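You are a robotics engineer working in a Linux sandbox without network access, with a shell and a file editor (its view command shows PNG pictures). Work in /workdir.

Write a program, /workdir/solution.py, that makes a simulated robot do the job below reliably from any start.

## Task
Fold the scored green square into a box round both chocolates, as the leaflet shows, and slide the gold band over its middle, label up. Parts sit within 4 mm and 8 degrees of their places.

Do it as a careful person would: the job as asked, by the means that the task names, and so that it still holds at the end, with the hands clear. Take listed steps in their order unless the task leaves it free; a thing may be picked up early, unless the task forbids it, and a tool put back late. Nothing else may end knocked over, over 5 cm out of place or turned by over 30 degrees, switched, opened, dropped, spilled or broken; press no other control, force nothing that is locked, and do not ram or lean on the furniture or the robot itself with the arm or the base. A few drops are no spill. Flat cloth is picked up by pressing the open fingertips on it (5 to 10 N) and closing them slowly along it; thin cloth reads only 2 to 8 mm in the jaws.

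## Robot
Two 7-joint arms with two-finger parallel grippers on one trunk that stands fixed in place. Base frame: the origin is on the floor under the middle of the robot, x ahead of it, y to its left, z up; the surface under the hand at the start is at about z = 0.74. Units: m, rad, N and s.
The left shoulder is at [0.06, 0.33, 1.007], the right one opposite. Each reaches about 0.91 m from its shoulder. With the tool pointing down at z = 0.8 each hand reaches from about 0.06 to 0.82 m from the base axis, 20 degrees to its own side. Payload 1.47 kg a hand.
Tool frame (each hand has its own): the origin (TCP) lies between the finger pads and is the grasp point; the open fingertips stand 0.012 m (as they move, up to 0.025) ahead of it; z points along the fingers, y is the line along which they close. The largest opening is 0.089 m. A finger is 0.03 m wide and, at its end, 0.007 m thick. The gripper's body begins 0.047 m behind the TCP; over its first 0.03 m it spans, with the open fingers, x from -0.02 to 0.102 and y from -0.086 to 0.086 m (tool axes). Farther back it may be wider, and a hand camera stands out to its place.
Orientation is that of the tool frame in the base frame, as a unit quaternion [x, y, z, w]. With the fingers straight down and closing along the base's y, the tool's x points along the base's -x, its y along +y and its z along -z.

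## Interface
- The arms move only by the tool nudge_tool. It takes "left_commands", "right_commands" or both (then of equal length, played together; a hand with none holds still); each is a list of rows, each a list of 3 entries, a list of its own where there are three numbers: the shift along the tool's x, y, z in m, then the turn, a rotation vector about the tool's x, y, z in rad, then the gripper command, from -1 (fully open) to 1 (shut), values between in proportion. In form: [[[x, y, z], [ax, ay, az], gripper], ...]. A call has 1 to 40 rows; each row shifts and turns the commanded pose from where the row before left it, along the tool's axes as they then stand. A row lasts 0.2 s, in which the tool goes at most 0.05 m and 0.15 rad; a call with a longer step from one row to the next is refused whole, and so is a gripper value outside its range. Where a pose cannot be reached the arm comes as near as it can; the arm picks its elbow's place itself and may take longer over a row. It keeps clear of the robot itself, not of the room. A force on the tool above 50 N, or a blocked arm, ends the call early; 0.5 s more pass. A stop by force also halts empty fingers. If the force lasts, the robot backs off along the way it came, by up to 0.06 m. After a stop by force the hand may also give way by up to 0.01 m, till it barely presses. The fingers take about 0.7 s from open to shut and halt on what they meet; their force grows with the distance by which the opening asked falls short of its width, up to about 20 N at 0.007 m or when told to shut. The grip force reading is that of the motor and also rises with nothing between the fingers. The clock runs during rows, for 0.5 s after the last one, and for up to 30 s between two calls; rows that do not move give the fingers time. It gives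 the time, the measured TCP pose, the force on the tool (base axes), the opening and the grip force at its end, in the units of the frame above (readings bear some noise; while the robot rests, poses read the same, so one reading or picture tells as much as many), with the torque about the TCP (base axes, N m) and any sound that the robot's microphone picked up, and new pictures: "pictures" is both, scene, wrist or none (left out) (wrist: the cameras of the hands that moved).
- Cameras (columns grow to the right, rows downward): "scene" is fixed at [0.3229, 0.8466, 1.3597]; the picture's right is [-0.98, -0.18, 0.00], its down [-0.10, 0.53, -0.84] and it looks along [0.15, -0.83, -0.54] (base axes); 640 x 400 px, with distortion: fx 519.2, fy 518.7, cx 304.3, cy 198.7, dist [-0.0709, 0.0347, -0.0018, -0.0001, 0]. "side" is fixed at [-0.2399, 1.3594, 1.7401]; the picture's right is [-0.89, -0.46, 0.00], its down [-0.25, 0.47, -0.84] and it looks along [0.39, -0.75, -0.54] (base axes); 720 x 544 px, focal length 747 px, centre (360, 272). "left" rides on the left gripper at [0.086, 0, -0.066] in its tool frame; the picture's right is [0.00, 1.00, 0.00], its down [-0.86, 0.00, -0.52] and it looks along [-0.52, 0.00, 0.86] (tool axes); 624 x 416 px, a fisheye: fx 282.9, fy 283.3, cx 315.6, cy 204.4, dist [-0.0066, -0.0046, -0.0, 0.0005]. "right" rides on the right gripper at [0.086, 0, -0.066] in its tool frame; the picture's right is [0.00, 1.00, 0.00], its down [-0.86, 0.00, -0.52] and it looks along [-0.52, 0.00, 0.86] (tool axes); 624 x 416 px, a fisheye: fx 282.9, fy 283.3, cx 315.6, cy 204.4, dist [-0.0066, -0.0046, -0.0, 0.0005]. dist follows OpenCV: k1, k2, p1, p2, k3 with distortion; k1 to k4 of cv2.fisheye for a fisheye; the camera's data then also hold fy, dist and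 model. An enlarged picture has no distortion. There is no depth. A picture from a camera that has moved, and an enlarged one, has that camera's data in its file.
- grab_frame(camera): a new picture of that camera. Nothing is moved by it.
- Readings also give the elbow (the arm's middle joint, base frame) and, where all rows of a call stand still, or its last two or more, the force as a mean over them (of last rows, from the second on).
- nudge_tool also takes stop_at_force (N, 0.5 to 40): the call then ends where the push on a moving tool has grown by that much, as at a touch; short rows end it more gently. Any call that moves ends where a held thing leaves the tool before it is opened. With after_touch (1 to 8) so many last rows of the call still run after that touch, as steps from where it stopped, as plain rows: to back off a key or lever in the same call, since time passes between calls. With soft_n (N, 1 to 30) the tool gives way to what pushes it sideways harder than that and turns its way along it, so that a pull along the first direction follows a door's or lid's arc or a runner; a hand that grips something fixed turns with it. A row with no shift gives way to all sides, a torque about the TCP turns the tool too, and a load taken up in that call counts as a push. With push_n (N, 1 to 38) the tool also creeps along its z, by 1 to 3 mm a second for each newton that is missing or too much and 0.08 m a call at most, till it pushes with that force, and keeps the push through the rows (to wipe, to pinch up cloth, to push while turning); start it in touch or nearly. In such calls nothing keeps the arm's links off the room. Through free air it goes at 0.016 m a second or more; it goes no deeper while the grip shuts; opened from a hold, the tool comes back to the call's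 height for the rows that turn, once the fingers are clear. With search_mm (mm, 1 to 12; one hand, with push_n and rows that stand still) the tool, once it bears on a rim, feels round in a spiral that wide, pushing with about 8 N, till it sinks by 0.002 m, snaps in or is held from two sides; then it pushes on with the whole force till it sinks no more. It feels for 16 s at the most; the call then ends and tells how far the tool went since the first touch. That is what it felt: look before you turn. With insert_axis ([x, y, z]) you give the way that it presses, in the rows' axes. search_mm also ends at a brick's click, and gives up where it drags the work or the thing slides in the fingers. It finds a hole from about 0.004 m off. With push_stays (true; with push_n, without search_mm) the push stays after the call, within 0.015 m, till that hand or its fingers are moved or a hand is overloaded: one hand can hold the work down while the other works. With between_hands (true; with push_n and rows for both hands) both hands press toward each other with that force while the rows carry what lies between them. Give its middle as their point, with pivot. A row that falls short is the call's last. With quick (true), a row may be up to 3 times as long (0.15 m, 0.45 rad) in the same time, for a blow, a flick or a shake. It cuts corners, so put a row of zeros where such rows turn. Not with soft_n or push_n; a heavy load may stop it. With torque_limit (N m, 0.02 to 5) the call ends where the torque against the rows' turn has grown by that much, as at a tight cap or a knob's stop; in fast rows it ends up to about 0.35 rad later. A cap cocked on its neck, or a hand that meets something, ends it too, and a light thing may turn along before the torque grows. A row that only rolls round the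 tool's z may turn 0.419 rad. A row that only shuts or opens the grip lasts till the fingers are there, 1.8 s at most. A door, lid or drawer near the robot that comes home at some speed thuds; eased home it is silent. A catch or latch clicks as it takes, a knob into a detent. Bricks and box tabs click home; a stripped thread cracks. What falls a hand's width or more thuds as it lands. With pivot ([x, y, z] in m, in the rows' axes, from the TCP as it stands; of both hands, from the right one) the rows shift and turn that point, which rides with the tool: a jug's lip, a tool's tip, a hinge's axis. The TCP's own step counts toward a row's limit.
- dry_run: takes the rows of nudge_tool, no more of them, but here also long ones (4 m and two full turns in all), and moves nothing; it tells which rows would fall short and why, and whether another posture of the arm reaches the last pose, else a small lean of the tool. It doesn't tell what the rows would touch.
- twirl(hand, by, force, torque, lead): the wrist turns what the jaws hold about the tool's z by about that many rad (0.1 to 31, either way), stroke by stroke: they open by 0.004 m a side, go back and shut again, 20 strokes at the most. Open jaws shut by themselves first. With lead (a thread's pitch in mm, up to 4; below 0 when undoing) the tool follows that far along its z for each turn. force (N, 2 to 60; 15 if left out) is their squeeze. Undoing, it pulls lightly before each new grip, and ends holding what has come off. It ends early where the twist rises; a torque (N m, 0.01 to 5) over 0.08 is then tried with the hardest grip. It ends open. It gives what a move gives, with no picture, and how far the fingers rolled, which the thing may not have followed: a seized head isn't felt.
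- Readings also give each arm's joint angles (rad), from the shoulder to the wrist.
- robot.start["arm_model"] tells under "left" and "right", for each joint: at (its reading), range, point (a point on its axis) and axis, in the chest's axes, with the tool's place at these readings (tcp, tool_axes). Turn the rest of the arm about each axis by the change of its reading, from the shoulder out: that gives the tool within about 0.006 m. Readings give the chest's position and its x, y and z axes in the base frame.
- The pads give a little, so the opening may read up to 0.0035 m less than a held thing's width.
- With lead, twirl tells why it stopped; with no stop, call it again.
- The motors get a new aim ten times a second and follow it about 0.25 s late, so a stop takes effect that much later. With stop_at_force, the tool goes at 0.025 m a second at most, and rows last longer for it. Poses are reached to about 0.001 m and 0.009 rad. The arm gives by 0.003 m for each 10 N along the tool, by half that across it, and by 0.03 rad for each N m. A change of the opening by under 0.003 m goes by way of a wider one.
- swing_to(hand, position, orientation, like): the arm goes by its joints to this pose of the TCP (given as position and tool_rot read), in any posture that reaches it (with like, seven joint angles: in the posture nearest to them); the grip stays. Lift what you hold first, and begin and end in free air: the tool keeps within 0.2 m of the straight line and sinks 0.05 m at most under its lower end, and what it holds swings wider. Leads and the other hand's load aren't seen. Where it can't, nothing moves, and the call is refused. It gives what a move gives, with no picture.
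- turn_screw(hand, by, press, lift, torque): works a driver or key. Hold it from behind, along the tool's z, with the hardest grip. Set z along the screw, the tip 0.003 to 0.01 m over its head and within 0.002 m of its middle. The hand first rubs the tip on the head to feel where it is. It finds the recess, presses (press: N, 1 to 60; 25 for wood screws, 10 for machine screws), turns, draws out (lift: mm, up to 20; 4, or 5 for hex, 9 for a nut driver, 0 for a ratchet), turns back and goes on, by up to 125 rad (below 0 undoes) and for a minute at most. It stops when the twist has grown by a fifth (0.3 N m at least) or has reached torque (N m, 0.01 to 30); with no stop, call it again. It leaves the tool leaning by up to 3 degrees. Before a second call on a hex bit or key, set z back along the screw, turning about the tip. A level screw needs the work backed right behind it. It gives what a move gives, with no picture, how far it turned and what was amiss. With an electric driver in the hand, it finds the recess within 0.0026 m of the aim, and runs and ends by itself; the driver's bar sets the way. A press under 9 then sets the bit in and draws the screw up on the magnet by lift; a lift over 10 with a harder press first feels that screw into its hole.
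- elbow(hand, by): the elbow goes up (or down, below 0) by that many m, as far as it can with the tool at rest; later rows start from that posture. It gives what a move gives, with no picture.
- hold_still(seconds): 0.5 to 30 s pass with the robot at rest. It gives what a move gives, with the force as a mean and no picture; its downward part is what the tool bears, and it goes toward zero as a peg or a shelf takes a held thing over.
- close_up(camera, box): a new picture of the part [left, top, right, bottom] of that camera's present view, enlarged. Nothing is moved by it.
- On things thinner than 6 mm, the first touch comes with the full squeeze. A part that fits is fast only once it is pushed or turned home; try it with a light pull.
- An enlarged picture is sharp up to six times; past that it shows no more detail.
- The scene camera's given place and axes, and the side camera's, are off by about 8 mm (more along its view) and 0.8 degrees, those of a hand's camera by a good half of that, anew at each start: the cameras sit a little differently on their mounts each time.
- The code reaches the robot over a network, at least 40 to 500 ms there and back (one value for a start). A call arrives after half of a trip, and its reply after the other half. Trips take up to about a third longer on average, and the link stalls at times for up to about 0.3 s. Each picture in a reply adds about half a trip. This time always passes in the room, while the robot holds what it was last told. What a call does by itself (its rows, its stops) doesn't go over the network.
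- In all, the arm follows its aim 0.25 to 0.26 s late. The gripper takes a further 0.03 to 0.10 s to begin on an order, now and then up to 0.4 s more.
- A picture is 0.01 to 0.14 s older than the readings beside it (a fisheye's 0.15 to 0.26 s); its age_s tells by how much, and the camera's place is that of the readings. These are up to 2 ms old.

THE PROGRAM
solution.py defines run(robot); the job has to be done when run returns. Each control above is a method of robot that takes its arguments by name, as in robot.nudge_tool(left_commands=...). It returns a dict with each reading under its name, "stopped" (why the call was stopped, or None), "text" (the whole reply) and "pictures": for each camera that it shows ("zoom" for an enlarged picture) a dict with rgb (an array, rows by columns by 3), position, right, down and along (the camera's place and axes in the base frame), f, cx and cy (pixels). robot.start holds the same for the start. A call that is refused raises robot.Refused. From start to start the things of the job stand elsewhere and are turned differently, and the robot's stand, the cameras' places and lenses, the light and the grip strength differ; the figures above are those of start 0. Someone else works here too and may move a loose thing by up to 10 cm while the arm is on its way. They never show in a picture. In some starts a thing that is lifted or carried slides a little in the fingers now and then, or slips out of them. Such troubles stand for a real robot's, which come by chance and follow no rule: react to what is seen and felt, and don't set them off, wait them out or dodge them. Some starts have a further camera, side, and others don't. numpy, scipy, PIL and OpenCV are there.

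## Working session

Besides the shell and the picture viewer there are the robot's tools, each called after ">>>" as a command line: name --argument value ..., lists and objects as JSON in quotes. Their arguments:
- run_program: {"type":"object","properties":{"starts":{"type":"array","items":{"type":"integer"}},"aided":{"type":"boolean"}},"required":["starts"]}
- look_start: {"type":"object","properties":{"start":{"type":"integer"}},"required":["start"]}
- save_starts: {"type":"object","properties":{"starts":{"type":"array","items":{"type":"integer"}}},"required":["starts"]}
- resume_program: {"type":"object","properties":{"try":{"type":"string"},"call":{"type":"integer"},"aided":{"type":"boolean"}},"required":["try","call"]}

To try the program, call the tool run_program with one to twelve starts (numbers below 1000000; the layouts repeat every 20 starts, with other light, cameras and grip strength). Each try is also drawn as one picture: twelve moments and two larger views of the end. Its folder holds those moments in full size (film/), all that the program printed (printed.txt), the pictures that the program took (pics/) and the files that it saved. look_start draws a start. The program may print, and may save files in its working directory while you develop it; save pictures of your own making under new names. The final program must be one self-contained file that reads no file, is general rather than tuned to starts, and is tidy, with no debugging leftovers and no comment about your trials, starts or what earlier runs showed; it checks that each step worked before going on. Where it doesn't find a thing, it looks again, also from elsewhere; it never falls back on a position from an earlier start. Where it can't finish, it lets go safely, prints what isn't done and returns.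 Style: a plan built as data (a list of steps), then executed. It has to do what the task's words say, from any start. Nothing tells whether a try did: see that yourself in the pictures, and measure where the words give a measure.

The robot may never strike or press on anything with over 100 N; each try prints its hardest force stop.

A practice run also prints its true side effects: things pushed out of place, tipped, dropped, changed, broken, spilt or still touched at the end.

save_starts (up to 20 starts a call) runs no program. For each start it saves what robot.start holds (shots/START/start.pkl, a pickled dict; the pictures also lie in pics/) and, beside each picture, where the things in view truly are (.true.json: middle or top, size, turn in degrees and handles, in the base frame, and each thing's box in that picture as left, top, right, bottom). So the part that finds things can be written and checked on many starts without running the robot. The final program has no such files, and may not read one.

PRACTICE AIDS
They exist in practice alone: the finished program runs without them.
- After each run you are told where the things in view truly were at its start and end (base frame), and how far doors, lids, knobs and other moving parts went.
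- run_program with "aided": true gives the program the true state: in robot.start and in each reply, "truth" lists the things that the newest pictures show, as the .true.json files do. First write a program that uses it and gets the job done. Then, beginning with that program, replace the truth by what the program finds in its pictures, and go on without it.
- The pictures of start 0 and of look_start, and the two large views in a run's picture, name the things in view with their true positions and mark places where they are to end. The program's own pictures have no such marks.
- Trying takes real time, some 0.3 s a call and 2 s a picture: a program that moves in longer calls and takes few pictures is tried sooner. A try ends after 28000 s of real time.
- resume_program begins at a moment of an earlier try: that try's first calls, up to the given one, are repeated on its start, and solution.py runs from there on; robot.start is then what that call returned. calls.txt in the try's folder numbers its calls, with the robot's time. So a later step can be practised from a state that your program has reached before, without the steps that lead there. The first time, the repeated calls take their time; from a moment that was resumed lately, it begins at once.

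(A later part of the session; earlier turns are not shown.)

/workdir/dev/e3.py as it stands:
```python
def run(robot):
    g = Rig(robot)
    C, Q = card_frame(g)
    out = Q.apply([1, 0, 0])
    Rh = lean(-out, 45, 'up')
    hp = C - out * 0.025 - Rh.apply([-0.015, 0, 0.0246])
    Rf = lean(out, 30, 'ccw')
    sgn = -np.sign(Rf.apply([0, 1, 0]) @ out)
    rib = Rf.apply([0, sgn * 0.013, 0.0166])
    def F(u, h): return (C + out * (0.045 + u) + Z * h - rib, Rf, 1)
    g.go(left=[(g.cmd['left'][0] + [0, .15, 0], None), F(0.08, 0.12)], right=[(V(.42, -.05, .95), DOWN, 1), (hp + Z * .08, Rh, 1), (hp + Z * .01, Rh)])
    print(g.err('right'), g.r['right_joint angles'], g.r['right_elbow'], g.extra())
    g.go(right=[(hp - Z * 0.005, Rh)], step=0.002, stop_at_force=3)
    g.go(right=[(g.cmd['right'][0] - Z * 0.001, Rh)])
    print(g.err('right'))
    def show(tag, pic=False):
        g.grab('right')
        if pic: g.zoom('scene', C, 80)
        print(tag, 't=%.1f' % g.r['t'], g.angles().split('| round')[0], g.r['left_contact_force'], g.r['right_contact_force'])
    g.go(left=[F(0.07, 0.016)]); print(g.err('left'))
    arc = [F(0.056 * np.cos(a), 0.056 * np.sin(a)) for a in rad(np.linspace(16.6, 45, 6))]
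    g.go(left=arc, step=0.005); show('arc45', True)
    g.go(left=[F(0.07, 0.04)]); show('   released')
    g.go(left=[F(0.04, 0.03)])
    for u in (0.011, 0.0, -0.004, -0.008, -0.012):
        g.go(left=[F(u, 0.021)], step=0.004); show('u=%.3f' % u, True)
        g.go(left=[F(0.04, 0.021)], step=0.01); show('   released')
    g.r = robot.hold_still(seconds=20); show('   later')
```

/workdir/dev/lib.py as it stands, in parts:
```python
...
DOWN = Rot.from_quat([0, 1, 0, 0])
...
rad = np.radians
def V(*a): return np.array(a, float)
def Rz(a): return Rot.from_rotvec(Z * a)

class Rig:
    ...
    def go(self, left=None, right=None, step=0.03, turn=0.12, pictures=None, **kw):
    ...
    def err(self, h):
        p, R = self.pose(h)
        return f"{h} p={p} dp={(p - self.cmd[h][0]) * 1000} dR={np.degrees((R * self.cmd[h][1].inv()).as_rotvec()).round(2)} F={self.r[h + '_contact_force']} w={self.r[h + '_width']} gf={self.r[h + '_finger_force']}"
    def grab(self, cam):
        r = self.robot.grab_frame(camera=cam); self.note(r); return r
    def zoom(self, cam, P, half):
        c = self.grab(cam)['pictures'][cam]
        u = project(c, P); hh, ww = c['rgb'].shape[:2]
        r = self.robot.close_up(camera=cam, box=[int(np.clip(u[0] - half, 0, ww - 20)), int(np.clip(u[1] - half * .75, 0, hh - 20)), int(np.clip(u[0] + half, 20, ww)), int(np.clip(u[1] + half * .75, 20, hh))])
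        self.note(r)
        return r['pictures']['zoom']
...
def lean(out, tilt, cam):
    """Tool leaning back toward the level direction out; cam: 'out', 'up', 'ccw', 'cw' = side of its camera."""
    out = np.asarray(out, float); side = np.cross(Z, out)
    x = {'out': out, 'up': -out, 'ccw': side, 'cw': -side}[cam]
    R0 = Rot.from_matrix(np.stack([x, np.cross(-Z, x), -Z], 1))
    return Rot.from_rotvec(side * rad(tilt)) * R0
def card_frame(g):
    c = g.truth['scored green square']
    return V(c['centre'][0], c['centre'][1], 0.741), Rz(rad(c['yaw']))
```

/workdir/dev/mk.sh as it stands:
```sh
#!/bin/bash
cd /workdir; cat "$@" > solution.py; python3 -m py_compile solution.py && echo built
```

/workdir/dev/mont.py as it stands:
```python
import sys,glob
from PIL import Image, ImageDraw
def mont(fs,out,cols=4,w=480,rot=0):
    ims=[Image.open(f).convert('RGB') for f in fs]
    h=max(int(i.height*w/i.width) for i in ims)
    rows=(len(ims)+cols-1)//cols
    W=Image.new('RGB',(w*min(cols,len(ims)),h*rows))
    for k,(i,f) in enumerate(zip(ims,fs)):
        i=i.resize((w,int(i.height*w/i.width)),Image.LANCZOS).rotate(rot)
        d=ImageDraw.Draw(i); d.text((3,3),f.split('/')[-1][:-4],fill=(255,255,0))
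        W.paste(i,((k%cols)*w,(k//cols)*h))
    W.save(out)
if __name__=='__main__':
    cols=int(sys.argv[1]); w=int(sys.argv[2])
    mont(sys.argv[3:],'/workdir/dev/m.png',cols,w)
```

>>> run_program --starts '[18]' --aided true

```text
start 18: the program ran to its end; ended at 76 s after 43 calls; force stops 0; side effects: swap card is still touched; swap card right point is still touched; picture: runs/006_start18/film.png
truly, at the start (base frame, m): scored green square middle [0.4, 0.193, 0.741], turned 87.0 degrees; gold paper band middle [0.293, -0.147, 0.764], turned 123.0 degrees; round chocolate middle [0.322, 0.027, 0.749], turned -36.0 degrees; round chocolate middle [0.492, -0.108, 0.753], turned 76.0 degrees; scored green square right front tab middle [0.442, 0.246, 0.746], turned to 22.0 degrees (shut 90.0, open 0.0); scored green square right point middle [0.405, 0.274, 0.749], turned to 16.0 degrees (shut 90.0, open 0.0); scored green square front point middle [0.473, 0.189, 0.751], turned to 16.0 degrees (shut 86.0, open 0.0); scored green square right wall middle [0.404, 0.251, 0.743], turned to 8.9 degrees (shut 90.0, open 0.0); scored green square front wall middle [0.446, 0.191, 0.743], turned to 9.0 degrees (shut 90.0, open 0.0); scored green square right back tab middle [0.365, 0.251, 0.746], turned to 22.0 degrees (shut 90.0, open 0.0); scored green square back wall middle [0.355, 0.196, 0.743], turned to 9.0 degrees (shut 90.0, open 0.0); scored green square left front tab middle [0.435, 0.136, 0.746], turned to 22.0 degrees (shut 90.0, open 0.0); scored green square back point middle [0.327, 0.198, 0.751], turned to 16.0 degrees (shut 90.0, open 0.0); scored green square left wall middle [0.397, 0.135, 0.743], turned to 8.9 degrees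 (shut 90.0, open 0.0); scored green square left back tab middle [0.358, 0.14, 0.746], turned to 22.0 degrees (shut 90.0, open 0.0); scored green square left point middle [0.395, 0.112, 0.749], turned to 16.0 degrees (shut 90.0, open 0.0)
truly, at the end (base frame, m): scored green square middle [0.401, 0.191, 0.741], turned 86.0 degrees; gold paper band middle [0.293, -0.147, 0.764], turned 123.0 degrees; round chocolate middle [0.322, 0.027, 0.749], turned -36.0 degrees; round chocolate middle [0.492, -0.108, 0.753], turned 76.0 degrees; scored green square right point middle [0.406, 0.274, 0.743], turned to 10.9 degrees (shut 90.0, open 0.0); scored green square left wall middle [0.397, 0.134, 0.743], turned to 8.8 degrees (shut 90.0, open 0.0); scored green square left back tab middle [0.359, 0.139, 0.746], turned to 22.0 degrees (shut 90.0, open 0.0); scored green square left front tab middle [0.436, 0.134, 0.746], turned to 22.0 degrees (shut 90.0, open 0.0); scored green square left point middle [0.395, 0.11, 0.749], turned to 16.0 degrees (shut 90.0, open 0.0); scored green square right wall middle [0.404, 0.249, 0.741], turned to -0.0 degrees (shut 90.0, open 0.0); scored green square back wall middle [0.355, 0.194, 0.743], turned to 9.0 degrees (shut 90.0, open 0.0); scored green square front wall middle [0.446, 0.189, 0.743], turned to 9.0 degrees (shut 90.0, open 0.0); scored green square right back tab middle [0.366, 0.25, 0.744], turned to 22.0 degrees (shut 90.0, open 0.0); scored green square right front tab middle [0.443, 0.245, 0.744], turned to 22.0 degrees (shut 90.0, open 0.0); scored green square back point middle [0.328, 0.196, 0.751], turned to 16.0 degrees (shut 90.0, open 0.0); scored green square front point middle [0.473, 0.187, 0.751], turned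 to 16.0 degrees (shut 86.0, open 0.0)
truly, parts that move: scored green square right front tab turns from 90 (shut) to 0 (open) degrees: 22 at the start, 22 to 22 on the way, 22 at the end; scored green square right point turns from 90 (shut) to 0 (open) degrees: 16 at the start, 9.3 to 36.2 on the way, 10.9 at the end; scored green square front point turns from 86 (shut) to 0 (open) degrees: 16 at the start, 16 to 16 on the way, 16 at the end; scored green square right wall turns from 90 (shut) to 0 (open) degrees: 8.9 at the start, -0.4 to 26.6 on the way, -0 at the end; scored green square front wall turns from 90 (shut) to 0 (open) degrees: 9 at the start, 9 to 9 on the way, 9 at the end; scored green square right back tab turns from 90 (shut) to 0 (open) degrees: 22 at the start, 22 to 22 on the way, 22 at the end; scored green square back wall turns from 90 (shut) to 0 (open) degrees: 9 at the start, 9 to 9 on the way, 9 at the end; scored green square left front tab turns from 90 (shut) to 0 (open) degrees: 22 at the start, 22 to 22 on the way, 22 at the end
.0 bw=9.0 fp=16.0 fw=9.0 lbt=22.0 lft=22.0 lp=16.0 lw=8.8 rbt=22.0 rft=22.0 rp=17.2 rw=5.1 | scored [0.401, 0.191, 0.741] 87.0 t0 | gold p [0.293, -0.147, 0.764] 123.0 t0  [-0.1, 0.0, 0.5] [-0.1, -1.2, 3.7]
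   released t=24.6 bp=16.0 bw=9.0 fp=16.0 fw=9.0 lbt=22.0 lft=22.0 lp=16.0 lw=8.8 rbt=22.0 rft=22.0 rp=10.7 rw=-0.1 | scored [0.401, 0.191, 0.741] 87.0 t0 | gold p [0.293, -0.147, 0.764] 123.0 t0  [-0.2, -0.2, -0.1] [-0.1, -2.0, 3.2]
u=0.000 t=28.2 bp=16.0 bw=9.0 fp=16.0 fw=9.0 lbt=22.0 lft=22.0 lp=16.0 lw=8.8 rbt=22.0 rft=22.0 rp=13.6 rw=4.8 | scored [0.401, 0.191, 0.741] 87.0 t0 | gold p [0.293, -0.147, 0.764] 123.0 t0  [0.6, 0.0, 0.0] [0.4, -0.7, 3.4]
   released t=31.6 bp=16.0 bw=9.0 fp=16.0 fw=9.0 lbt=22.0 lft=22.0 lp=16.0 lw=8.8 rbt=22.0 rft=22.0 rp=9.6 rw=-0.1 | scored [0.401, 0.191, 0.741] 87.0 t0 | gold p [0.293, -0.147, 0.764] 123.0 t0  [-0.3, -0.4, -0.3] [0.4, -1.2, 3.9]
u=-0.004 t=35.3 bp=16.0 bw=9.0 fp=16.0 fw=9.0 lbt=22.0 lft=22.0 lp=16.0 lw=8.8 rbt=22.0 rft=22.0 rp=13.6 rw=4.7 | scored [0.401, 0.191, 0.741] 87.0 t0 | gold p [0.293, -0.147, 0.764] 123.0 t0  [0.7, 0.3, 0.5] [0.1, -1.1, 2.7]
   released t=38.7 bp=16.0 bw=9.0 fp=16.0 fw=9.0 lbt=22.0 lft=22.0 lp=16.0 lw=8.8 rbt=22.0 rft=22.0 rp=9.9 rw=-0.1 | scored [0.401, 0.191, 0.741] 86.0 t0 | gold p [0.293, -0.147, 0.764] 123.0 t0  [1.2, -0.7, -0.2] [-0.9, 0.2, 2.8]
u=-0.008 t=42.6 bp=16.0 bw=9.0 fp=16.0 fw=9.0 lbt=22.0 lft=22.0 lp=16.0 lw=8.8 rbt=22.0 rft=22.0 rp=13.6 rw=4.6 | scored [0.401, 0.191, 0.741] 86.0 t0 | gold p [0.293, -0.147, 0.764] 123.0 t0  [1.0, 0.0, -0.6] [0.4, -1.1, 4.2]
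   released t=46.0 bp=16.0 bw=9.0 fp=16.0 fw=9.0 lbt=22.0 lft=22.0 lp=16.0 lw=8.8 rbt=22.0 rft=22.0 rp=9.8 rw=-0.1 | scored [0.401, 0.191, 0.741] 86.0 t0 | gold p [0.293, -0.147, 0.764] 123.0 t0  [0.9, -0.2, -0.4] [0.3, -0.8, 3.2]
u=-0.012 t=50.0 bp=16.0 bw=9.0 fp=16.0 fw=9.0 lbt=22.0 lft=22.0 lp=16.0 lw=8.8 rbt=22.0 rft=22.0 rp=13.6 rw=4.5 | scored [0.401, 0.191, 0.741] 86.0 t0 | gold p [0.293, -0.147, 0.764] 123.0 t0  [-0.2, -0.1, -0.5] [0.6, -0.4, 3.7]
   released t=53.6 bp=16.0 bw=9.0 fp=16.0 fw=9.0 lbt=22.0 lft=22.0 lp=16.0 lw=8.8 rbt=22.0 rft=22.0 rp=11.0 rw=-0.1 | scored [0.401, 0.191, 0.741] 86.0 t0 | gold p [0.293, -0.147, 0.764] 123.0 t0  [0.7, 0.3, 0.5] [0.0, -0.5, 3.4]
   later t=75.0 bp=16.0 bw=9.0 fp=16.0 fw=9.0 lbt=22.0 lft=22.0 lp=16.0 lw=8.8 rbt=22.0 rft=22.0 rp=10.9 rw=-0.0 | scored [0.401, 0.191, 0.741] 86.0 t0 | gold p [0.293, -0.147, 0.764] 123.0 t0  [-0.2, -0.4, 1.0] [0.9, 0.0, 2.8]
```

```bash
cd /workdir; head -8 runs/006_start18/printed.txt | cut -c1-300; python3 dev/mont.py 2 500 $(ls runs/006_start18/pics/*zoom.png | head -2) $(ls runs/006_start18/pics/*right.png | sed -n 2,3p)
```

```text
right p=[0.3978 0.1625 0.7791] dp=[-0.5363  1.2447  0.0986] dR=[0.15 0.02 0.2 ] F=[0.5, -0.4, -0.3] w=0.0003 gf=23.1 [1.419, 0.614, -0.571, 2.046, 1.909, 0.681, -2.183] [0.1211, -0.13, 1.224] []
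right p=[0.3984 0.1613 0.7688] dp=[-0.1  0.2  0.9] dR=[ 0.08 -0.06  0.17] F=[-0.3, -0.5, 1.8] w=0.0003 gf=21.4
left p=[0.4074 0.3275 0.7654] dp=[0.3578 0.1261 0.524 ] dR=[ 0.1   0.22 -0.14] F=[-0.2, 0.1, -0.1] w=0.0 gf=22.4
arc45 t=14.2 bp=16.0 bw=9.0 fp=16.0 fw=9.0 lbt=22.0 lft=22.0 lp=16.0 lw=8.9 rbt=22.0 rft=22.0 rp=19.9 rw=26.5 | scored [0.401, 0.194, 0.741] 87.0 t0 | gold p [0.293, -0.147, 0.764] 123.0 t0  [0.5, 0.5, -1.3] [-0.4, -0.7, 4.3]
   released t=17.1 bp=16.0 bw=9.0 fp=16.0 fw=9.0 lbt=22.0 lft=22.0 lp=16.0 lw=8.9 rbt=22.0 rft=22.0 rp=17.9 rw=9.7 | scored [0.401, 0.194, 0.741] 87.0 t0 | gold p [0.293, -0.147, 0.764] 123.0 t0  [0.7, -0.2, 0.1] [-0.5, -0.4, 2.8]
u=0.011 t=21.4 bp=16.0 bw=9.0 fp=16.0 fw=9.0 lbt=22.0 lft=22.0 lp=16.0 lw=8.8 rbt=22.0 rft=22.0 rp=17.2 rw=5.1 | scored [0.401, 0.191, 0.741] 87.0 t0 | gold p [0.293, -0.147, 0.764] 123.0 t0  [-0.1, 0.0, 0.5] [-0.1, -1.2, 3.7]
   released t=24.6 bp=16.0 bw=9.0 fp=16.0 fw=9.0 lbt=22.0 lft=22.0 lp=16.0 lw=8.8 rbt=22.0 rft=22.0 rp=10.7 rw=-0.1 | scored [0.401, 0.191, 0.741] 87.0 t0 | gold p [0.293, -0.147, 0.764] 123.0 t0  [-0.2, -0.2, -0.1] [-0.1, -2.0, 3.2]
u=0.000 t=28.2 bp=16.0 bw=9.0 fp=16.0 fw=9.0 lbt=22.0 lft=22.0 lp=16.0 lw=8.8 rbt=22.0 rft=22.0 rp=13.6 rw=4.8 | scored [0.401, 0.191, 0.741] 87.0 t0 | gold p [0.293, -0.147, 0.764] 123.0 t0  [0.6, 0.0, 0.0] [0.4, -0.7, 3.4]
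```

View /workdir/dev/m.png

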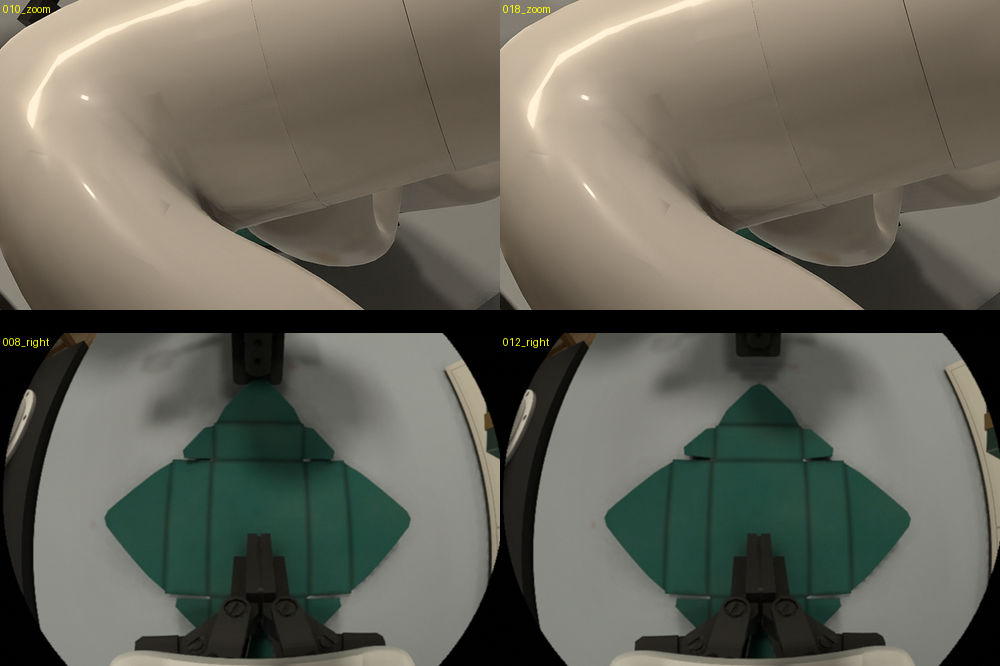

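```bash
cd /workdir; python3 - <<'E'
s=open('dev/e3.py').read()
i=s.index("    def show")
s=s[:i]+'''    def show(tag, pic=False):
        g.grab('right')
        T = g.truth
        print(tag, 't=%.1f' % g.r['t'], [T[k]['now'] if k in g.fresh else None for k in ('right wall', 'right point', 'right back tab')], T['scored green square']['centre'], T['scored green square']['tilt'], g.r['left_contact_force'])
    g.go(left=[F(0.07, 0.016)])
    for u, h in ((0.05, 0.017), (0.04, 0.020), (0.03, 0.021), (0.02, 0.021), (0.011, 0.021)):
        g.go(left=[F(u, h)], step=0.003); show('u=%.3f' % u)
    g.go(left=[F(0.05, 0.018)], step=0.01); show('   released')
    for u in (0.0, -0.004, -0.008, -0.012, -0.016):
        g.go(left=[F(u, 0.021)], step=0.004); show('u=%.3f' % u, True)
        g.go(left=[F(0.04, 0.021)], step=0.01); show('   released')
    g.r = robot.hold_still(seconds=20); show('   later')
'''
open('dev/e3.py','w').write(s)
E
dev/mk.sh dev/lib.py dev/e3.py
```

```text
built
```

>>> run_program --starts '[18]' --aided true

```text
start 18: the program ran to its end; ended at 78 s after 38 calls; force stops 0; side effects: swap card is still touched; picture: runs/007_start18/film.png
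truly, at the start (base frame, m): scored green square middle [0.4, 0.193, 0.741], turned 87.0 degrees; gold paper band middle [0.293, -0.147, 0.764], turned 123.0 degrees; round chocolate middle [0.322, 0.027, 0.749], turned -36.0 degrees; round chocolate middle [0.492, -0.108, 0.753], turned 76.0 degrees; scored green square right front tab middle [0.442, 0.246, 0.746], turned to 22.0 degrees (shut 90.0, open 0.0); scored green square right point middle [0.405, 0.274, 0.749], turned to 16.0 degrees (shut 90.0, open 0.0); scored green square front point middle [0.473, 0.189, 0.751], turned to 16.0 degrees (shut 86.0, open 0.0); scored green square right wall middle [0.404, 0.251, 0.743], turned to 8.9 degrees (shut 90.0, open 0.0); scored green square front wall middle [0.446, 0.191, 0.743], turned to 9.0 degrees (shut 90.0, open 0.0); scored green square right back tab middle [0.365, 0.251, 0.746], turned to 22.0 degrees (shut 90.0, open 0.0); scored green square back wall middle [0.355, 0.196, 0.743], turned to 9.0 degrees (shut 90.0, open 0.0); scored green square left front tab middle [0.435, 0.136, 0.746], turned to 22.0 degrees (shut 90.0, open 0.0); scored green square back point middle [0.327, 0.198, 0.751], turned to 16.0 degrees (shut 90.0, open 0.0); scored green square left wall middle [0.397, 0.135, 0.743], turned to 8.9 degrees (shut 90.0, open 0.0); scored green square left back tab middle [0.358, 0.14, 0.746], turned to 22.0 degrees (shut 90.0, open 0.0); scored green square left point middle [0.395, 0.112, 0.749], turned to 16.0 degrees (shut 90.0, open 0.0)
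truly, at the end (base frame, m): scored green square middle [0.397, 0.135, 0.741], turned 85.0 degrees; gold paper band middle [0.293, -0.147, 0.764], turned 123.0 degrees; round chocolate middle [0.322, 0.027, 0.749], turned -36.0 degrees; round chocolate middle [0.492, -0.108, 0.753], turned 76.0 degrees; scored green square right wall middle [0.402, 0.192, 0.742], turned to 6.8 degrees (shut 90.0, open 0.0); scored green square right back tab middle [0.363, 0.193, 0.745], turned to 22.0 degrees (shut 90.0, open 0.0); scored green square right front tab middle [0.44, 0.187, 0.745], turned to 22.0 degrees (shut 90.0, open 0.0); scored green square right point middle [0.404, 0.215, 0.749], turned to 21.6 degrees (shut 90.0, open 0.0); scored green square back wall middle [0.352, 0.138, 0.743], turned to 9.0 degrees (shut 90.0, open 0.0); scored green square front wall middle [0.443, 0.131, 0.743], turned to 9.0 degrees (shut 90.0, open 0.0); scored green square back point middle [0.324, 0.141, 0.751], turned to 16.0 degrees (shut 90.0, open 0.0); scored green square front point middle [0.47, 0.128, 0.751], turned to 16.0 degrees (shut 86.0, open 0.0); scored green square left wall middle [0.392, 0.077, 0.743], turned to 9.2 degrees (shut 90.0, open 0.0); scored green square left back tab middle [0.354, 0.083, 0.746], turned to 22.0 degrees (shut 90.0, open 0.0); scored green square left front tab middle [0.431, 0.076, 0.746], turned to 22.0 degrees (shut 90.0, open 0.0); scored green square left point middle [0.39, 0.054, 0.75], turned to 16.0 degrees (shut 90.0, open 0.0)
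truly, parts that move: scored green square right front tab turns from 90 (shut) to 0 (open) degrees: 22 at the start, 22 to 22 on the way, 22 at the end; scored green square right point turns from 90 (shut) to 0 (open) degrees: 16 at the start, 16 to 44.6 on the way, 21.6 at the end; scored green square front point turns from 86 (shut) to 0 (open) degrees: 16 at the start, 16 to 16 on the way, 16 at the end; scored green square right wall turns from 90 (shut) to 0 (open) degrees: 8.9 at the start, -0.6 to 8.9 on the way, 6.8 at the end; scored green square front wall turns from 90 (shut) to 0 (open) degrees: 9 at the start, 9 to 9 on the way, 9 at the end; scored green square right back tab turns from 90 (shut) to 0 (open) degrees: 22 at the start, 22 to 22 on the way, 22 at the end; scored green square back wall turns from 90 (shut) to 0 (open) degrees: 9 at the start, 8.9 to 9 on the way, 9 at the end; scored green square left front tab turns from 90 (shut) to 0 (open) degrees: 22 at the start, 22 to 22 on the way, 22 at the end
right p=[0.397  0.1623 0.7793] dp=[-1.3363  1.0447  0.2986] dR=[ 0.11 -0.03  0.09] F=[0.5, -0.3, -0.2] w=0.0003 gf=23.1 [1.421, 0.613, -0.569, 2.049, 1.911, 0.675, -2.185] [0.1211, -0.131, 1.224] []
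right p=[0.3984 0.1614 0.7688] dp=[-0.1  0.2  0.9] dR=[ 0.11 -0.03  0.09] F=[-0.3, -0.4, 1.9] w=0.0003 gf=21.4
u=0.050 t=13.3 [-0.1, 35.1, 22.0] [0.4, 0.193, 0.741] 0 [0.2, 1.3, 0.1]
u=0.040 t=15.4 [-0.6, 33.6, 22.0] [0.401, 0.189, 0.741] 0 [-0.2, 3.3, 2.3]
u=0.030 t=17.6 [-0.5, 40.3, 22.0] [0.4, 0.18, 0.741] 0 [-0.8, 3.6, 2.7]
u=0.020 t=19.7 [0.5, 36.4, 22.0] [0.399, 0.168, 0.741] 0 [0.4, 1.4, 0.2]
u=0.011 t=21.8 [-0.3, 39.8, 22.0] [0.399, 0.16, 0.741] 0 [0.9, 1.2, 1.8]
   released t=24.0 [5.5, 20.0, 22.0] [0.399, 0.16, 0.741] 0 [0.4, 0.7, 0.3]
u=0.000 t=28.1 [-0.1, 36.1, 22.0] [0.398, 0.147, 0.741] 0 [-0.7, 1.3, 1.6]
   released t=30.5 [5.6, 20.0, 22.0] [0.398, 0.148, 0.741] 0 [-1.2, 0.7, -0.5]
u=-0.004 t=34.4 [-0.4, 40.9, 22.0] [0.398, 0.147, 0.741] 0 [0.0, 1.9, 3.2]
   released t=36.7 [5.7, 20.3, 22.0] [0.398, 0.147, 0.741] 0 [-0.6, -0.9, 0.0]
u=-0.008 t=40.5 [-0.3, 40.4, 22.0] [0.398, 0.142, 0.741] 0 [0.5, 1.6, 1.6]
   released t=42.9 [5.8, 20.3, 22.0] [0.398, 0.142, 0.741] 0 [0.9, 0.1, -0.3]
u=-0.012 t=47.0 [0.1, 38.0, 22.0] [0.397, 0.136, 0.741] 0 [0.4, 0.6, 1.1]
   released t=49.5 [6.6, 20.4, 22.0] [0.397, 0.136, 0.741] 0 [0.8, -0.2, 0.2]
u=-0.016 t=53.7 [-0.4, 44.6, 22.0] [0.397, 0.134, 0.741] 0 [-0.9, 2.9, 3.2]
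   released t=56.3 [6.8, 21.7, 22.0] [0.397, 0.134, 0.741] 0 [-0.4, -0.6, 1.7]
   later t=77.7 [6.8, 21.6, 22.0] [0.397, 0.135, 0.741] 0 [0.0, -0.2, -0.1]
```

```bash
cd /workdir; python3 - <<'E'
s=open('dev/e3.py').read()
s=s.replace('''    Rf = lean(out, 30, 'ccw')
    sgn = -np.sign(Rf.apply([0, 1, 0]) @ out)
    rib = Rf.apply([0, sgn * 0.013, 0.0166])
    def F(u, h): return (C + out * (0.045 + u) + Z * h - rib, Rf, 1)
''','''    def F(u, h, t=30):
        Rf = lean(out, t, 'ccw')
        sgn = -np.sign(Rf.apply([0, 1, 0]) @ out)
        rib = Rf.apply([0, sgn * 0.013, 0.0166])
        return (C + out * (0.045 + u) + Z * h - rib, Rf, 1)
''')
i=s.index("    g.go(left=[F(0.07, 0.016)])")
s=s[:i]+'''    g.go(left=[F(0.065, 0.0105, 8), F(0.0535, 0.0105, 8)], step=0.01); show('touch')
    for a, t in ((25, 10), (35, 15), (45, 20), (55, 25)):
        g.go(left=[F(0.054 * np.cos(rad(a)) - .002, 0.056 * np.sin(rad(a)) - 0.007, t)], step=0.003); show('a=%d' % a)
    for u, h in ((0.02, 0.03), (0.011, 0.021)):
        g.go(left=[F(u, h)], step=0.003); show('u=%.3f' % u)
    g.go(left=[F(0.04, 0.018)], step=0.01); show('   released')
    for u in (0.0, -0.004, -0.008, -0.012, -0.016):
        g.go(left=[F(u, 0.021)], step=0.004); show('u=%.3f' % u, True)
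        g.go(left=[F(0.03, 0.021)], step=0.01); show('   released')
    g.r = robot.hold_still(seconds=20); show('   later')
'''
open('dev/e3.py','w').write(s)
E
dev/mk.sh dev/lib.py dev/e3.py
```

```text
built
```

>>> run_program --starts '[18]' --aided true

```text
start 18: the program ran to its end; ended at 78 s after 41 calls; force stops 0; side effects: swap card is still touched; picture: runs/008_start18/film.png
truly, at the start (base frame, m): scored green square middle [0.4, 0.193, 0.741], turned 87.0 degrees; gold paper band middle [0.293, -0.147, 0.764], turned 123.0 degrees; round chocolate middle [0.322, 0.027, 0.749], turned -36.0 degrees; round chocolate middle [0.492, -0.108, 0.753], turned 76.0 degrees; scored green square right front tab middle [0.442, 0.246, 0.746], turned to 22.0 degrees (shut 90.0, open 0.0); scored green square right point middle [0.405, 0.274, 0.749], turned to 16.0 degrees (shut 90.0, open 0.0); scored green square front point middle [0.473, 0.189, 0.751], turned to 16.0 degrees (shut 86.0, open 0.0); scored green square right wall middle [0.404, 0.251, 0.743], turned to 8.9 degrees (shut 90.0, open 0.0); scored green square front wall middle [0.446, 0.191, 0.743], turned to 9.0 degrees (shut 90.0, open 0.0); scored green square right back tab middle [0.365, 0.251, 0.746], turned to 22.0 degrees (shut 90.0, open 0.0); scored green square back wall middle [0.355, 0.196, 0.743], turned to 9.0 degrees (shut 90.0, open 0.0); scored green square left front tab middle [0.435, 0.136, 0.746], turned to 22.0 degrees (shut 90.0, open 0.0); scored green square back point middle [0.327, 0.198, 0.751], turned to 16.0 degrees (shut 90.0, open 0.0); scored green square left wall middle [0.397, 0.135, 0.743], turned to 8.9 degrees (shut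 90.0, open 0.0); scored green square left back tab middle [0.358, 0.14, 0.746], turned to 22.0 degrees (shut 90.0, open 0.0); scored green square left point middle [0.395, 0.112, 0.749], turned to 16.0 degrees (shut 90.0, open 0.0)
truly, at the end (base frame, m): scored green square middle [0.4, 0.184, 0.741], turned 87.0 degrees; gold paper band middle [0.293, -0.147, 0.764], turned 123.0 degrees; round chocolate middle [0.322, 0.027, 0.749], turned -36.0 degrees; round chocolate middle [0.492, -0.108, 0.753], turned 76.0 degrees; scored green square left wall middle [0.397, 0.127, 0.743], turned to 8.8 degrees (shut 90.0, open 0.0); scored green square right point middle [0.403, 0.245, 0.774], turned to 18.0 degrees (shut 90.0, open 0.0); scored green square left back tab middle [0.358, 0.131, 0.746], turned to 22.0 degrees (shut 90.0, open 0.0); scored green square right wall middle [0.403, 0.236, 0.752], turned to 60.2 degrees (shut 90.0, open 0.0); scored green square left front tab middle [0.435, 0.127, 0.746], turned to 22.0 degrees (shut 90.0, open 0.0); scored green square back wall middle [0.354, 0.187, 0.742], turned to 4.6 degrees (shut 90.0, open 0.0); scored green square front wall middle [0.446, 0.182, 0.742], turned to 4.6 degrees (shut 90.0, open 0.0); scored green square left point middle [0.396, 0.103, 0.749], turned to 16.0 degrees (shut 90.0, open 0.0); scored green square right back tab middle [0.364, 0.234, 0.752], turned to 19.6 degrees (shut 90.0, open 0.0); scored green square right front tab middle [0.441, 0.23, 0.752], turned to 19.6 degrees (shut 90.0, open 0.0); scored green square back point middle [0.326, 0.188, 0.748], turned to 16.0 degrees (shut 90.0, open 0.0); scored green square front point middle [0.473, 0.18, 0.748], turned to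 16.0 degrees (shut 86.0, open 0.0)
truly, parts that move: scored green square right front tab turns from 90 (shut) to 0 (open) degrees: 22 at the start, 17.6 to 22 on the way, 19.6 at the end; scored green square right point turns from 90 (shut) to 0 (open) degrees: 16 at the start, 16 to 21.7 on the way, 18 at the end; scored green square front point turns from 86 (shut) to 0 (open) degrees: 16 at the start, 16 to 16 on the way, 16 at the end; scored green square right wall turns from 90 (shut) to 0 (open) degrees: 8.9 at the start, 8.9 to 109 on the way, 60.2 at the end; scored green square front wall turns from 90 (shut) to 0 (open) degrees: 9 at the start, -0.4 to 9 on the way, 4.6 at the end; scored green square right back tab turns from 90 (shut) to 0 (open) degrees: 22 at the start, 17.6 to 22 on the way, 19.6 at the end; scored green square back wall turns from 90 (shut) to 0 (open) degrees: 9 at the start, -0.3 to 9 on the way, 4.6 at the end; scored green square left front tab turns from 90 (shut) to 0 (open) degrees: 22 at the start, 22 to 22 on the way, 22 at the end
right p=[0.397  0.1621 0.7787] dp=[-1.3363  0.8447 -0.3014] dR=[-0.08 -0.2   0.11] F=[0.4, -0.3, -0.3] w=0.0003 gf=23.1 [1.426, 0.614, -0.574, 2.047, 1.911, 0.674, -2.183] [0.1201, -0.13, 1.224] []
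right p=[0.3986 0.161  0.7688] dp=[0.  0.2 0.9] dR=[0.08 0.15 0.08] F=[0.3, -0.7, 1.6] w=0.0003 gf=21.4
touch t=12.3 [8.9, 16.0, 22.0] [0.4, 0.194, 0.741] 0 [-0.5, -0.1, 0.7]
a=25 t=14.3 [17.7, 21.5, 22.0] [0.4, 0.194, 0.741] 0 [0.7, -0.1, -0.2]
a=35 t=16.3 [26.7, 21.7, 22.0] [0.4, 0.194, 0.741] 0 [0.5, -1.2, -0.4]
a=45 t=18.4 [35.7, 21.0, 22.0] [0.4, 0.194, 0.741] 0 [-0.3, 0.4, -0.4]
a=55 t=20.3 [45.3, 20.2, 22.0] [0.4, 0.194, 0.741] 0 [0.4, 0.4, -0.2]
u=0.020 t=22.7 [52.1, 18.8, 22.0] [0.4, 0.194, 0.741] 0 [0.3, 0.9, 0.4]
u=0.011 t=25.1 [62.5, 18.3, 22.0] [0.4, 0.193, 0.741] 0 [-1.2, 2.6, 5.7]
   released t=27.1 [29.9, 18.1, 22.0] [0.4, 0.193, 0.741] 0 [0.2, 0.1, 0.7]
u=0.000 t=30.7 [89.0, 18.1, 21.1] [0.4, 0.194, 0.741] 0 [-0.6, -0.2, -0.5]
   released t=32.9 [43.9, 18.1, 21.1] [0.4, 0.194, 0.741] 0 [0.9, 0.1, 0.1]
u=-0.004 t=36.1 [101.7, 18.1, 19.9] [0.4, 0.193, 0.741] 0 [0.7, 0.0, -0.8]
   released t=38.2 [50.9, 18.1, 20.5] [0.4, 0.193, 0.741] 0 [-0.3, 0.4, 0.2]
u=-0.008 t=41.8 [109.0, 18.0, 18.1] [0.4, 0.193, 0.741] 0 [0.1, 2.5, 0.1]
   released t=44.0 [56.5, 18.0, 19.6] [0.4, 0.193, 0.741] 0 [0.3, -0.1, 0.6]
u=-0.012 t=47.5 [108.9, 18.0, 17.6] [0.4, 0.188, 0.741] 0 [-0.6, 2.4, 0.6]
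   released t=50.0 [59.4, 18.0, 19.7] [0.4, 0.188, 0.741] 0 [-0.3, 0.0, 1.2]
u=-0.016 t=53.9 [107.5, 18.0, 18.2] [0.4, 0.184, 0.741] 0 [0.5, 0.5, 0.6]
   released t=56.2 [60.3, 18.0, 19.6] [0.4, 0.184, 0.741] 0 [1.7, 0.4, 0.8]
   later t=77.6 [60.2, 18.0, 19.6] [0.4, 0.184, 0.741] 0 [0.0, 0.0, -0.2]
```

```bash
cd /workdir; cat > dev/e4.py <<'E'

def run(robot):
    g = Rig(robot)
    C, Q = card_frame(g)
    out = Q.apply([0, -1, 0]); side = np.cross(Z, out)
    Rh = lean(-out, 45, 'up')
    hp = C - out * 0.028 + side * 0.036 - Rh.apply([-0.015, 0, 0.0246])
    def F(u, h, t=30, pt=(0.013, 0.0166)):
        Rf = lean(out, t, 'ccw')
        sgn = -np.sign(Rf.apply([0, 1, 0]) @ out)
        rib = Rf.apply([0, sgn * pt[0], pt[1]])
        return (C + out * (0.032 + u) + Z * h - rib, Rf, 1)
    def W(a, r=0.022):
        a = rad(a); n = V(-np.sin(a), np.cos(a))
        return F(r * np.cos(a) - n[0] * .0005, r * np.sin(a) - n[1] * .0005, 30, (0.013, 0.0166) if a < rad(108) else (0.004, 0.0246))
    g.go(left=[(g.cmd['left'][0] + [0, .15, 0], None), F(0.08, 0.12)], right=[(V(.42, -.05, .95), DOWN, 1), (hp + Z * .08, Rh, 1), (hp + Z * .01, Rh)])
    g.go(right=[(hp - Z * 0.005, Rh)], step=0.002, stop_at_force=3)
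    g.go(right=[(g.cmd['right'][0] - Z * 0.002, Rh)])
    def show(tag, pic=False):
        F0 = g.r['left_contact_force']
        g.grab('right')
        T = g.truth
        print(tag, 't=%.1f' % g.r['t'], [T[k]['now'] if k in g.fresh else None for k in ('front wall', 'front point')], T['scored green square']['centre'], F0)
    def hold(s, tag):
        g.r = robot.hold_still(seconds=s); show(tag)
    g.go(left=[F(0.078, 0.0105, 8), F(0.064, 0.0105, 8)], step=0.01); hold(10, 'touch')
    g.go(left=[F(0.065 * np.cos(rad(a)) - .002, 0.066 * np.sin(rad(a)) - 0.010, t) for a, t in ((25, 10), (35, 15), (45, 20), (55, 25), (70, 30))], step=0.004); show('70')
    g.go(left=[F(0.011, 0.04), F(0.005, 0.022), W(90)], step=0.004); show('90')
    back = lambda: (g.go(left=[F(0.03, 0.021)], step=0.01), show('   released'))
    back()
    for s in (3, 10, 30):
        g.go(left=[W(90)], step=0.005); hold(s, '90 for %d' % s); back()
    for a in (120, 150, 170):
        arc = [W(b) for b in range(100, a + 1, 10)]
        g.go(left=[W(90)] + arc, step=0.005); hold(8, '%d' % a)
        g.go(left=arc[::-1], step=0.005); back()
    arc = [W(b) for b in range(100, 171, 10)]
    g.go(left=[W(90)] + arc, step=0.005)
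    g.go(left=[W(185, .012)], step=0.002, stop_at_force=10); hold(8, 'pressed')
    g.go(left=arc[::-1], step=0.005); back()
    hold(30, '   later')
E
dev/mk.sh dev/lib.py dev/e4.py
```

```text
built
```

>>> run_program --starts '[9]' --aided true

```text
start 9: the program ran to its end; ended at 181 s after 54 calls; force stops 0; side effects: swap card is still touched; picture: runs/009_start9/film.png
truly, at the start (base frame, m): scored green square middle [0.418, 0.191, 0.741], turned 173.0 degrees; gold paper band middle [0.534, 0.031, 0.758], turned 35.0 degrees; round chocolate middle [0.64, -0.218, 0.749], turned -166.0 degrees; round chocolate middle [0.608, -0.099, 0.749], turned -47.0 degrees; swap trimmings board middle [0.439, -0.156, 0.743], turned -89.0 degrees; scored green square back point middle [0.409, 0.118, 0.751], turned to 16.0 degrees (shut 90.0, open 0.0); scored green square left back tab middle [0.468, 0.146, 0.746], turned to 22.0 degrees (shut 90.0, open 0.0); scored green square back wall middle [0.413, 0.145, 0.743], turned to 9.0 degrees (shut 90.0, open 0.0); scored green square left point middle [0.498, 0.181, 0.749], turned to 16.0 degrees (shut 90.0, open 0.0); scored green square left wall middle [0.475, 0.184, 0.743], turned to 8.9 degrees (shut 90.0, open 0.0); scored green square left front tab middle [0.477, 0.223, 0.746], turned to 22.0 degrees (shut 90.0, open 0.0); scored green square right back tab middle [0.358, 0.159, 0.746], turned to 22.0 degrees (shut 90.0, open 0.0); scored green square front point middle [0.426, 0.263, 0.751], turned to 16.0 degrees (shut 86.0, open 0.0); scored green square front wall middle [0.423, 0.236, 0.743], turned to 9.0 degrees (shut 90.0, open 0.0); scored green square right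 wall middle [0.36, 0.197, 0.743], turned to 8.9 degrees (shut 90.0, open 0.0); scored green square right point middle [0.337, 0.2, 0.749], turned to 16.0 degrees (shut 90.0, open 0.0)
truly, at the end (base frame, m): scored green square middle [0.418, 0.184, 0.741], turned 170.0 degrees; gold paper band middle [0.534, 0.031, 0.758], turned 35.0 degrees; round chocolate middle [0.64, -0.218, 0.749], turned -166.0 degrees; round chocolate middle [0.608, -0.099, 0.749], turned -47.0 degrees; scored green square right back tab middle [0.357, 0.155, 0.746], turned to 22.0 degrees (shut 90.0, open 0.0); scored green square right wall middle [0.361, 0.194, 0.743], turned to 8.9 degrees (shut 90.0, open 0.0); scored green square back wall middle [0.41, 0.139, 0.743], turned to 8.3 degrees (shut 90.0, open 0.0); scored green square right point middle [0.338, 0.198, 0.749], turned to 16.0 degrees (shut 90.0, open 0.0); scored green square back point middle [0.406, 0.112, 0.751], turned to 16.0 degrees (shut 90.0, open 0.0); scored green square front point middle [0.422, 0.201, 0.781], turned to 14.3 degrees (shut 86.0, open 0.0); scored green square front wall middle [0.423, 0.212, 0.754], turned to 104.2 degrees (shut 90.0, open 0.0); scored green square right front tab middle [0.371, 0.231, 0.746], turned to 22.0 degrees (shut 90.0, open 0.0); scored green square left front tab middle [0.48, 0.212, 0.746], turned to 22.0 degrees (shut 90.0, open 0.0); scored green square left back tab middle [0.466, 0.136, 0.746], turned to 22.0 degrees (shut 90.0, open 0.0); scored green square left wall middle [0.475, 0.174, 0.743], turned to 8.9 degrees (shut 90.0, open 0.0); scored green square left point middle [0.498, 0.17, 0.749], turned to 16.0 degrees (shut 90.0, open 0.0)
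truly, parts that move: scored green square back point turns from 90 (shut) to 0 (open) degrees: 16 at the start, 16 to 16 on the way, 16 at the end; scored green square left back tab turns from 90 (shut) to 0 (open) degrees: 22 at the start, 22 to 22 on the way, 22 at the end; scored green square back wall turns from 90 (shut) to 0 (open) degrees: 9 at the start, 8.3 to 9 on the way, 8.3 at the end; scored green square left point turns from 90 (shut) to 0 (open) degrees: 16 at the start, 16 to 16 on the way, 16 at the end; scored green square left wall turns from 90 (shut) to 0 (open) degrees: 8.9 at the start, 8.9 to 8.9 on the way, 8.9 at the end; scored green square left front tab turns from 90 (shut) to 0 (open) degrees: 22 at the start, 22 to 22 on the way, 22 at the end; scored green square right back tab turns from 90 (shut) to 0 (open) degrees: 22 at the start, 22 to 22 on the way, 22 at the end; scored green square front point turns from 86 (shut) to 0 (open) degrees: 16 at the start, 10.4 to 22.8 on the way, 14.3 at the end
touch t=22.1 [8.4, 17.0] [0.418, 0.191, 0.741] [-0.9, -0.3, 0.1]
70 t=26.0 [55.6, 22.8] [0.419, 0.19, 0.741] [0.2, -0.7, -0.2]
90 t=28.9 [86.9, 18.1] [0.419, 0.19, 0.741] [-1.2, 1.5, 14.6]
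   released t=30.2 [41.4, 18.1] [0.419, 0.19, 0.741] [0.7, -0.2, -0.5]
90 for 3 t=35.7 [84.7, 18.0] [0.419, 0.189, 0.741] [0.4, 0.1, 0.2]
   released t=37.0 [46.2, 18.0] [0.419, 0.189, 0.741] [-0.3, -0.1, -0.8]
90 for 10 t=49.6 [81.6, 18.0] [0.419, 0.189, 0.741] [-0.6, 0.4, -0.5]
   released t=50.9 [46.2, 18.0] [0.419, 0.189, 0.741] [0.6, 0.8, -1.0]
90 for 30 t=83.4 [82.1, 18.0] [0.419, 0.189, 0.741] [0.3, -0.6, 0.6]
   released t=84.7 [46.2, 18.0] [0.419, 0.189, 0.741] [-0.5, 0.4, 0.5]
120 t=96.2 [113.7, 18.0] [0.419, 0.189, 0.741] [0.3, 0.4, 0.6]
   released t=99.3 [65.8, 18.0] [0.419, 0.189, 0.741] [-0.4, -0.2, 0.2]
150 t=111.4 [147.2, 18.0] [0.419, 0.189, 0.741] [0.5, 0.3, 0.0]
   released t=115.1 [87.3, 18.0] [0.419, 0.189, 0.741] [0.6, -0.3, 0.0]
170 t=127.6 [172.0, 10.5] [0.42, 0.188, 0.741] [-1.4, 0.8, 5.5]
   released t=131.7 [103.6, 14.1] [0.42, 0.188, 0.741] [-0.8, 0.3, -0.6]
pressed t=146.0 [172.0, 10.5] [0.42, 0.186, 0.741] [-0.5, 1.2, 5.8]
   released t=150.1 [104.2, 14.2] [0.418, 0.184, 0.741] [-0.4, -0.1, 0.6]
   later t=180.8 [104.2, 14.3] [0.418, 0.184, 0.741] [0.5, 0.1, -0.3]
```

```bash
cd /workdir; python3 - <<'E'
s=open('dev/e4.py').read()
s=s.replace("    g.go(left=[(g.cmd['left'][0] + [0, .15, 0]","""    shots = {}
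    Rv = lean(V(-1, 0, 0), 31.2, 'up')
    g.go(right=[(V(.40, -.12, .95), Rz(rad(180)) * DOWN if False else DOWN, 1)])
    Rv = Rot.from_euler('y', rad(31.2)) * DOWN
    g.go(left=[(C + Z * 0.22 - Rv.apply([0.086, 0, -0.066]), Rv, 1)]); print(g.err('left'))
    shots['all'] = g.zoom('left', C, 150)
    for i, d in enumerate(([.055, .03, 0], [-.055, .03, 0], [-.055, -.03, 0], [.055, -.03, 0], [0, .065, 0], [0, -.065, 0])):
        shots[i] = g.zoom('left', C + Q.apply(d), 70)
    b = g.truth['gold paper band']; B = np.array(b['centre']); ax = Rz(rad(b['yaw'])).apply([1, 0, 0])
    g.go(left=[(V(.42, .3, 1.0), DOWN, 1)])
    Rb = Rz(rad(b['yaw'])) * Rot.from_euler('y', rad(-25)) * DOWN
    g.go(right=[(B - ax * .13 + Z * .15 - Rb.apply([0.086, 0, -0.066]), Rb, -1)]); print(g.err('right'))
    shots['band1'] = g.zoom('right', B, 70)
    Rb = Rz(rad(b['yaw'])) * Rot.from_euler('y', rad(0)) * DOWN
    g.go(right=[(B - ax * .17 + Z * .07 - Rb.apply([0.086, 0, -0.066]), Rb, -1)]); print(g.err('right'))
    shots['band2'] = g.zoom('right', B, 70)
    g.go(right=[(g.cmd['right'][0] + Z * .15, None)])
    pickle.dump(shots, open('shots.pkl', 'wb'))
    g.go(left=[(g.cmd['left'][0] + [0, .05, 0]""")
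i=s.index("    g.go(left=[F(0.011, 0.04)")
s=s[:i]+'''    back = lambda: (g.go(left=[F(0.03, 0.021)], step=0.01), show('   released'))
    g.go(left=[F(0.018, 0.055), F(0.022, 0.03), F(0.02, 0.02)], step=0.005)
    arc = [W(b) for b in range(100, 161, 10)]
    g.go(left=[W(90)] + arc, step=0.005); hold(3, '160')
    g.go(left=arc[::-1], step=0.005); back()
    # open it again from inside, with the finger's other face
    def O(a, r=0.02):
        a = rad(a)
        return F(r * np.cos(a) - .001, r * np.sin(a) + .001, 0, (-0.004, 0.0246))
    g.go(left=[F(0.03, 0.11, 0), F(-0.035, 0.11, 0), F(-0.035, 0.03, 0)], step=0.01)
    for a in (70, 55, 40, 20, 5):
        g.go(left=[O(90), O((90 + a) / 2), O(a)], step=0.005); hold(3, 'opened to %d' % a)
        g.go(left=[O((90 + a) / 2), O(90), F(-0.035, 0.03, 0)], step=0.005); show('   released')
'''
open('dev/e5.py','w').write(s)
E
dev/mk.sh dev/lib.py dev/e5.py
```

```text
built
```

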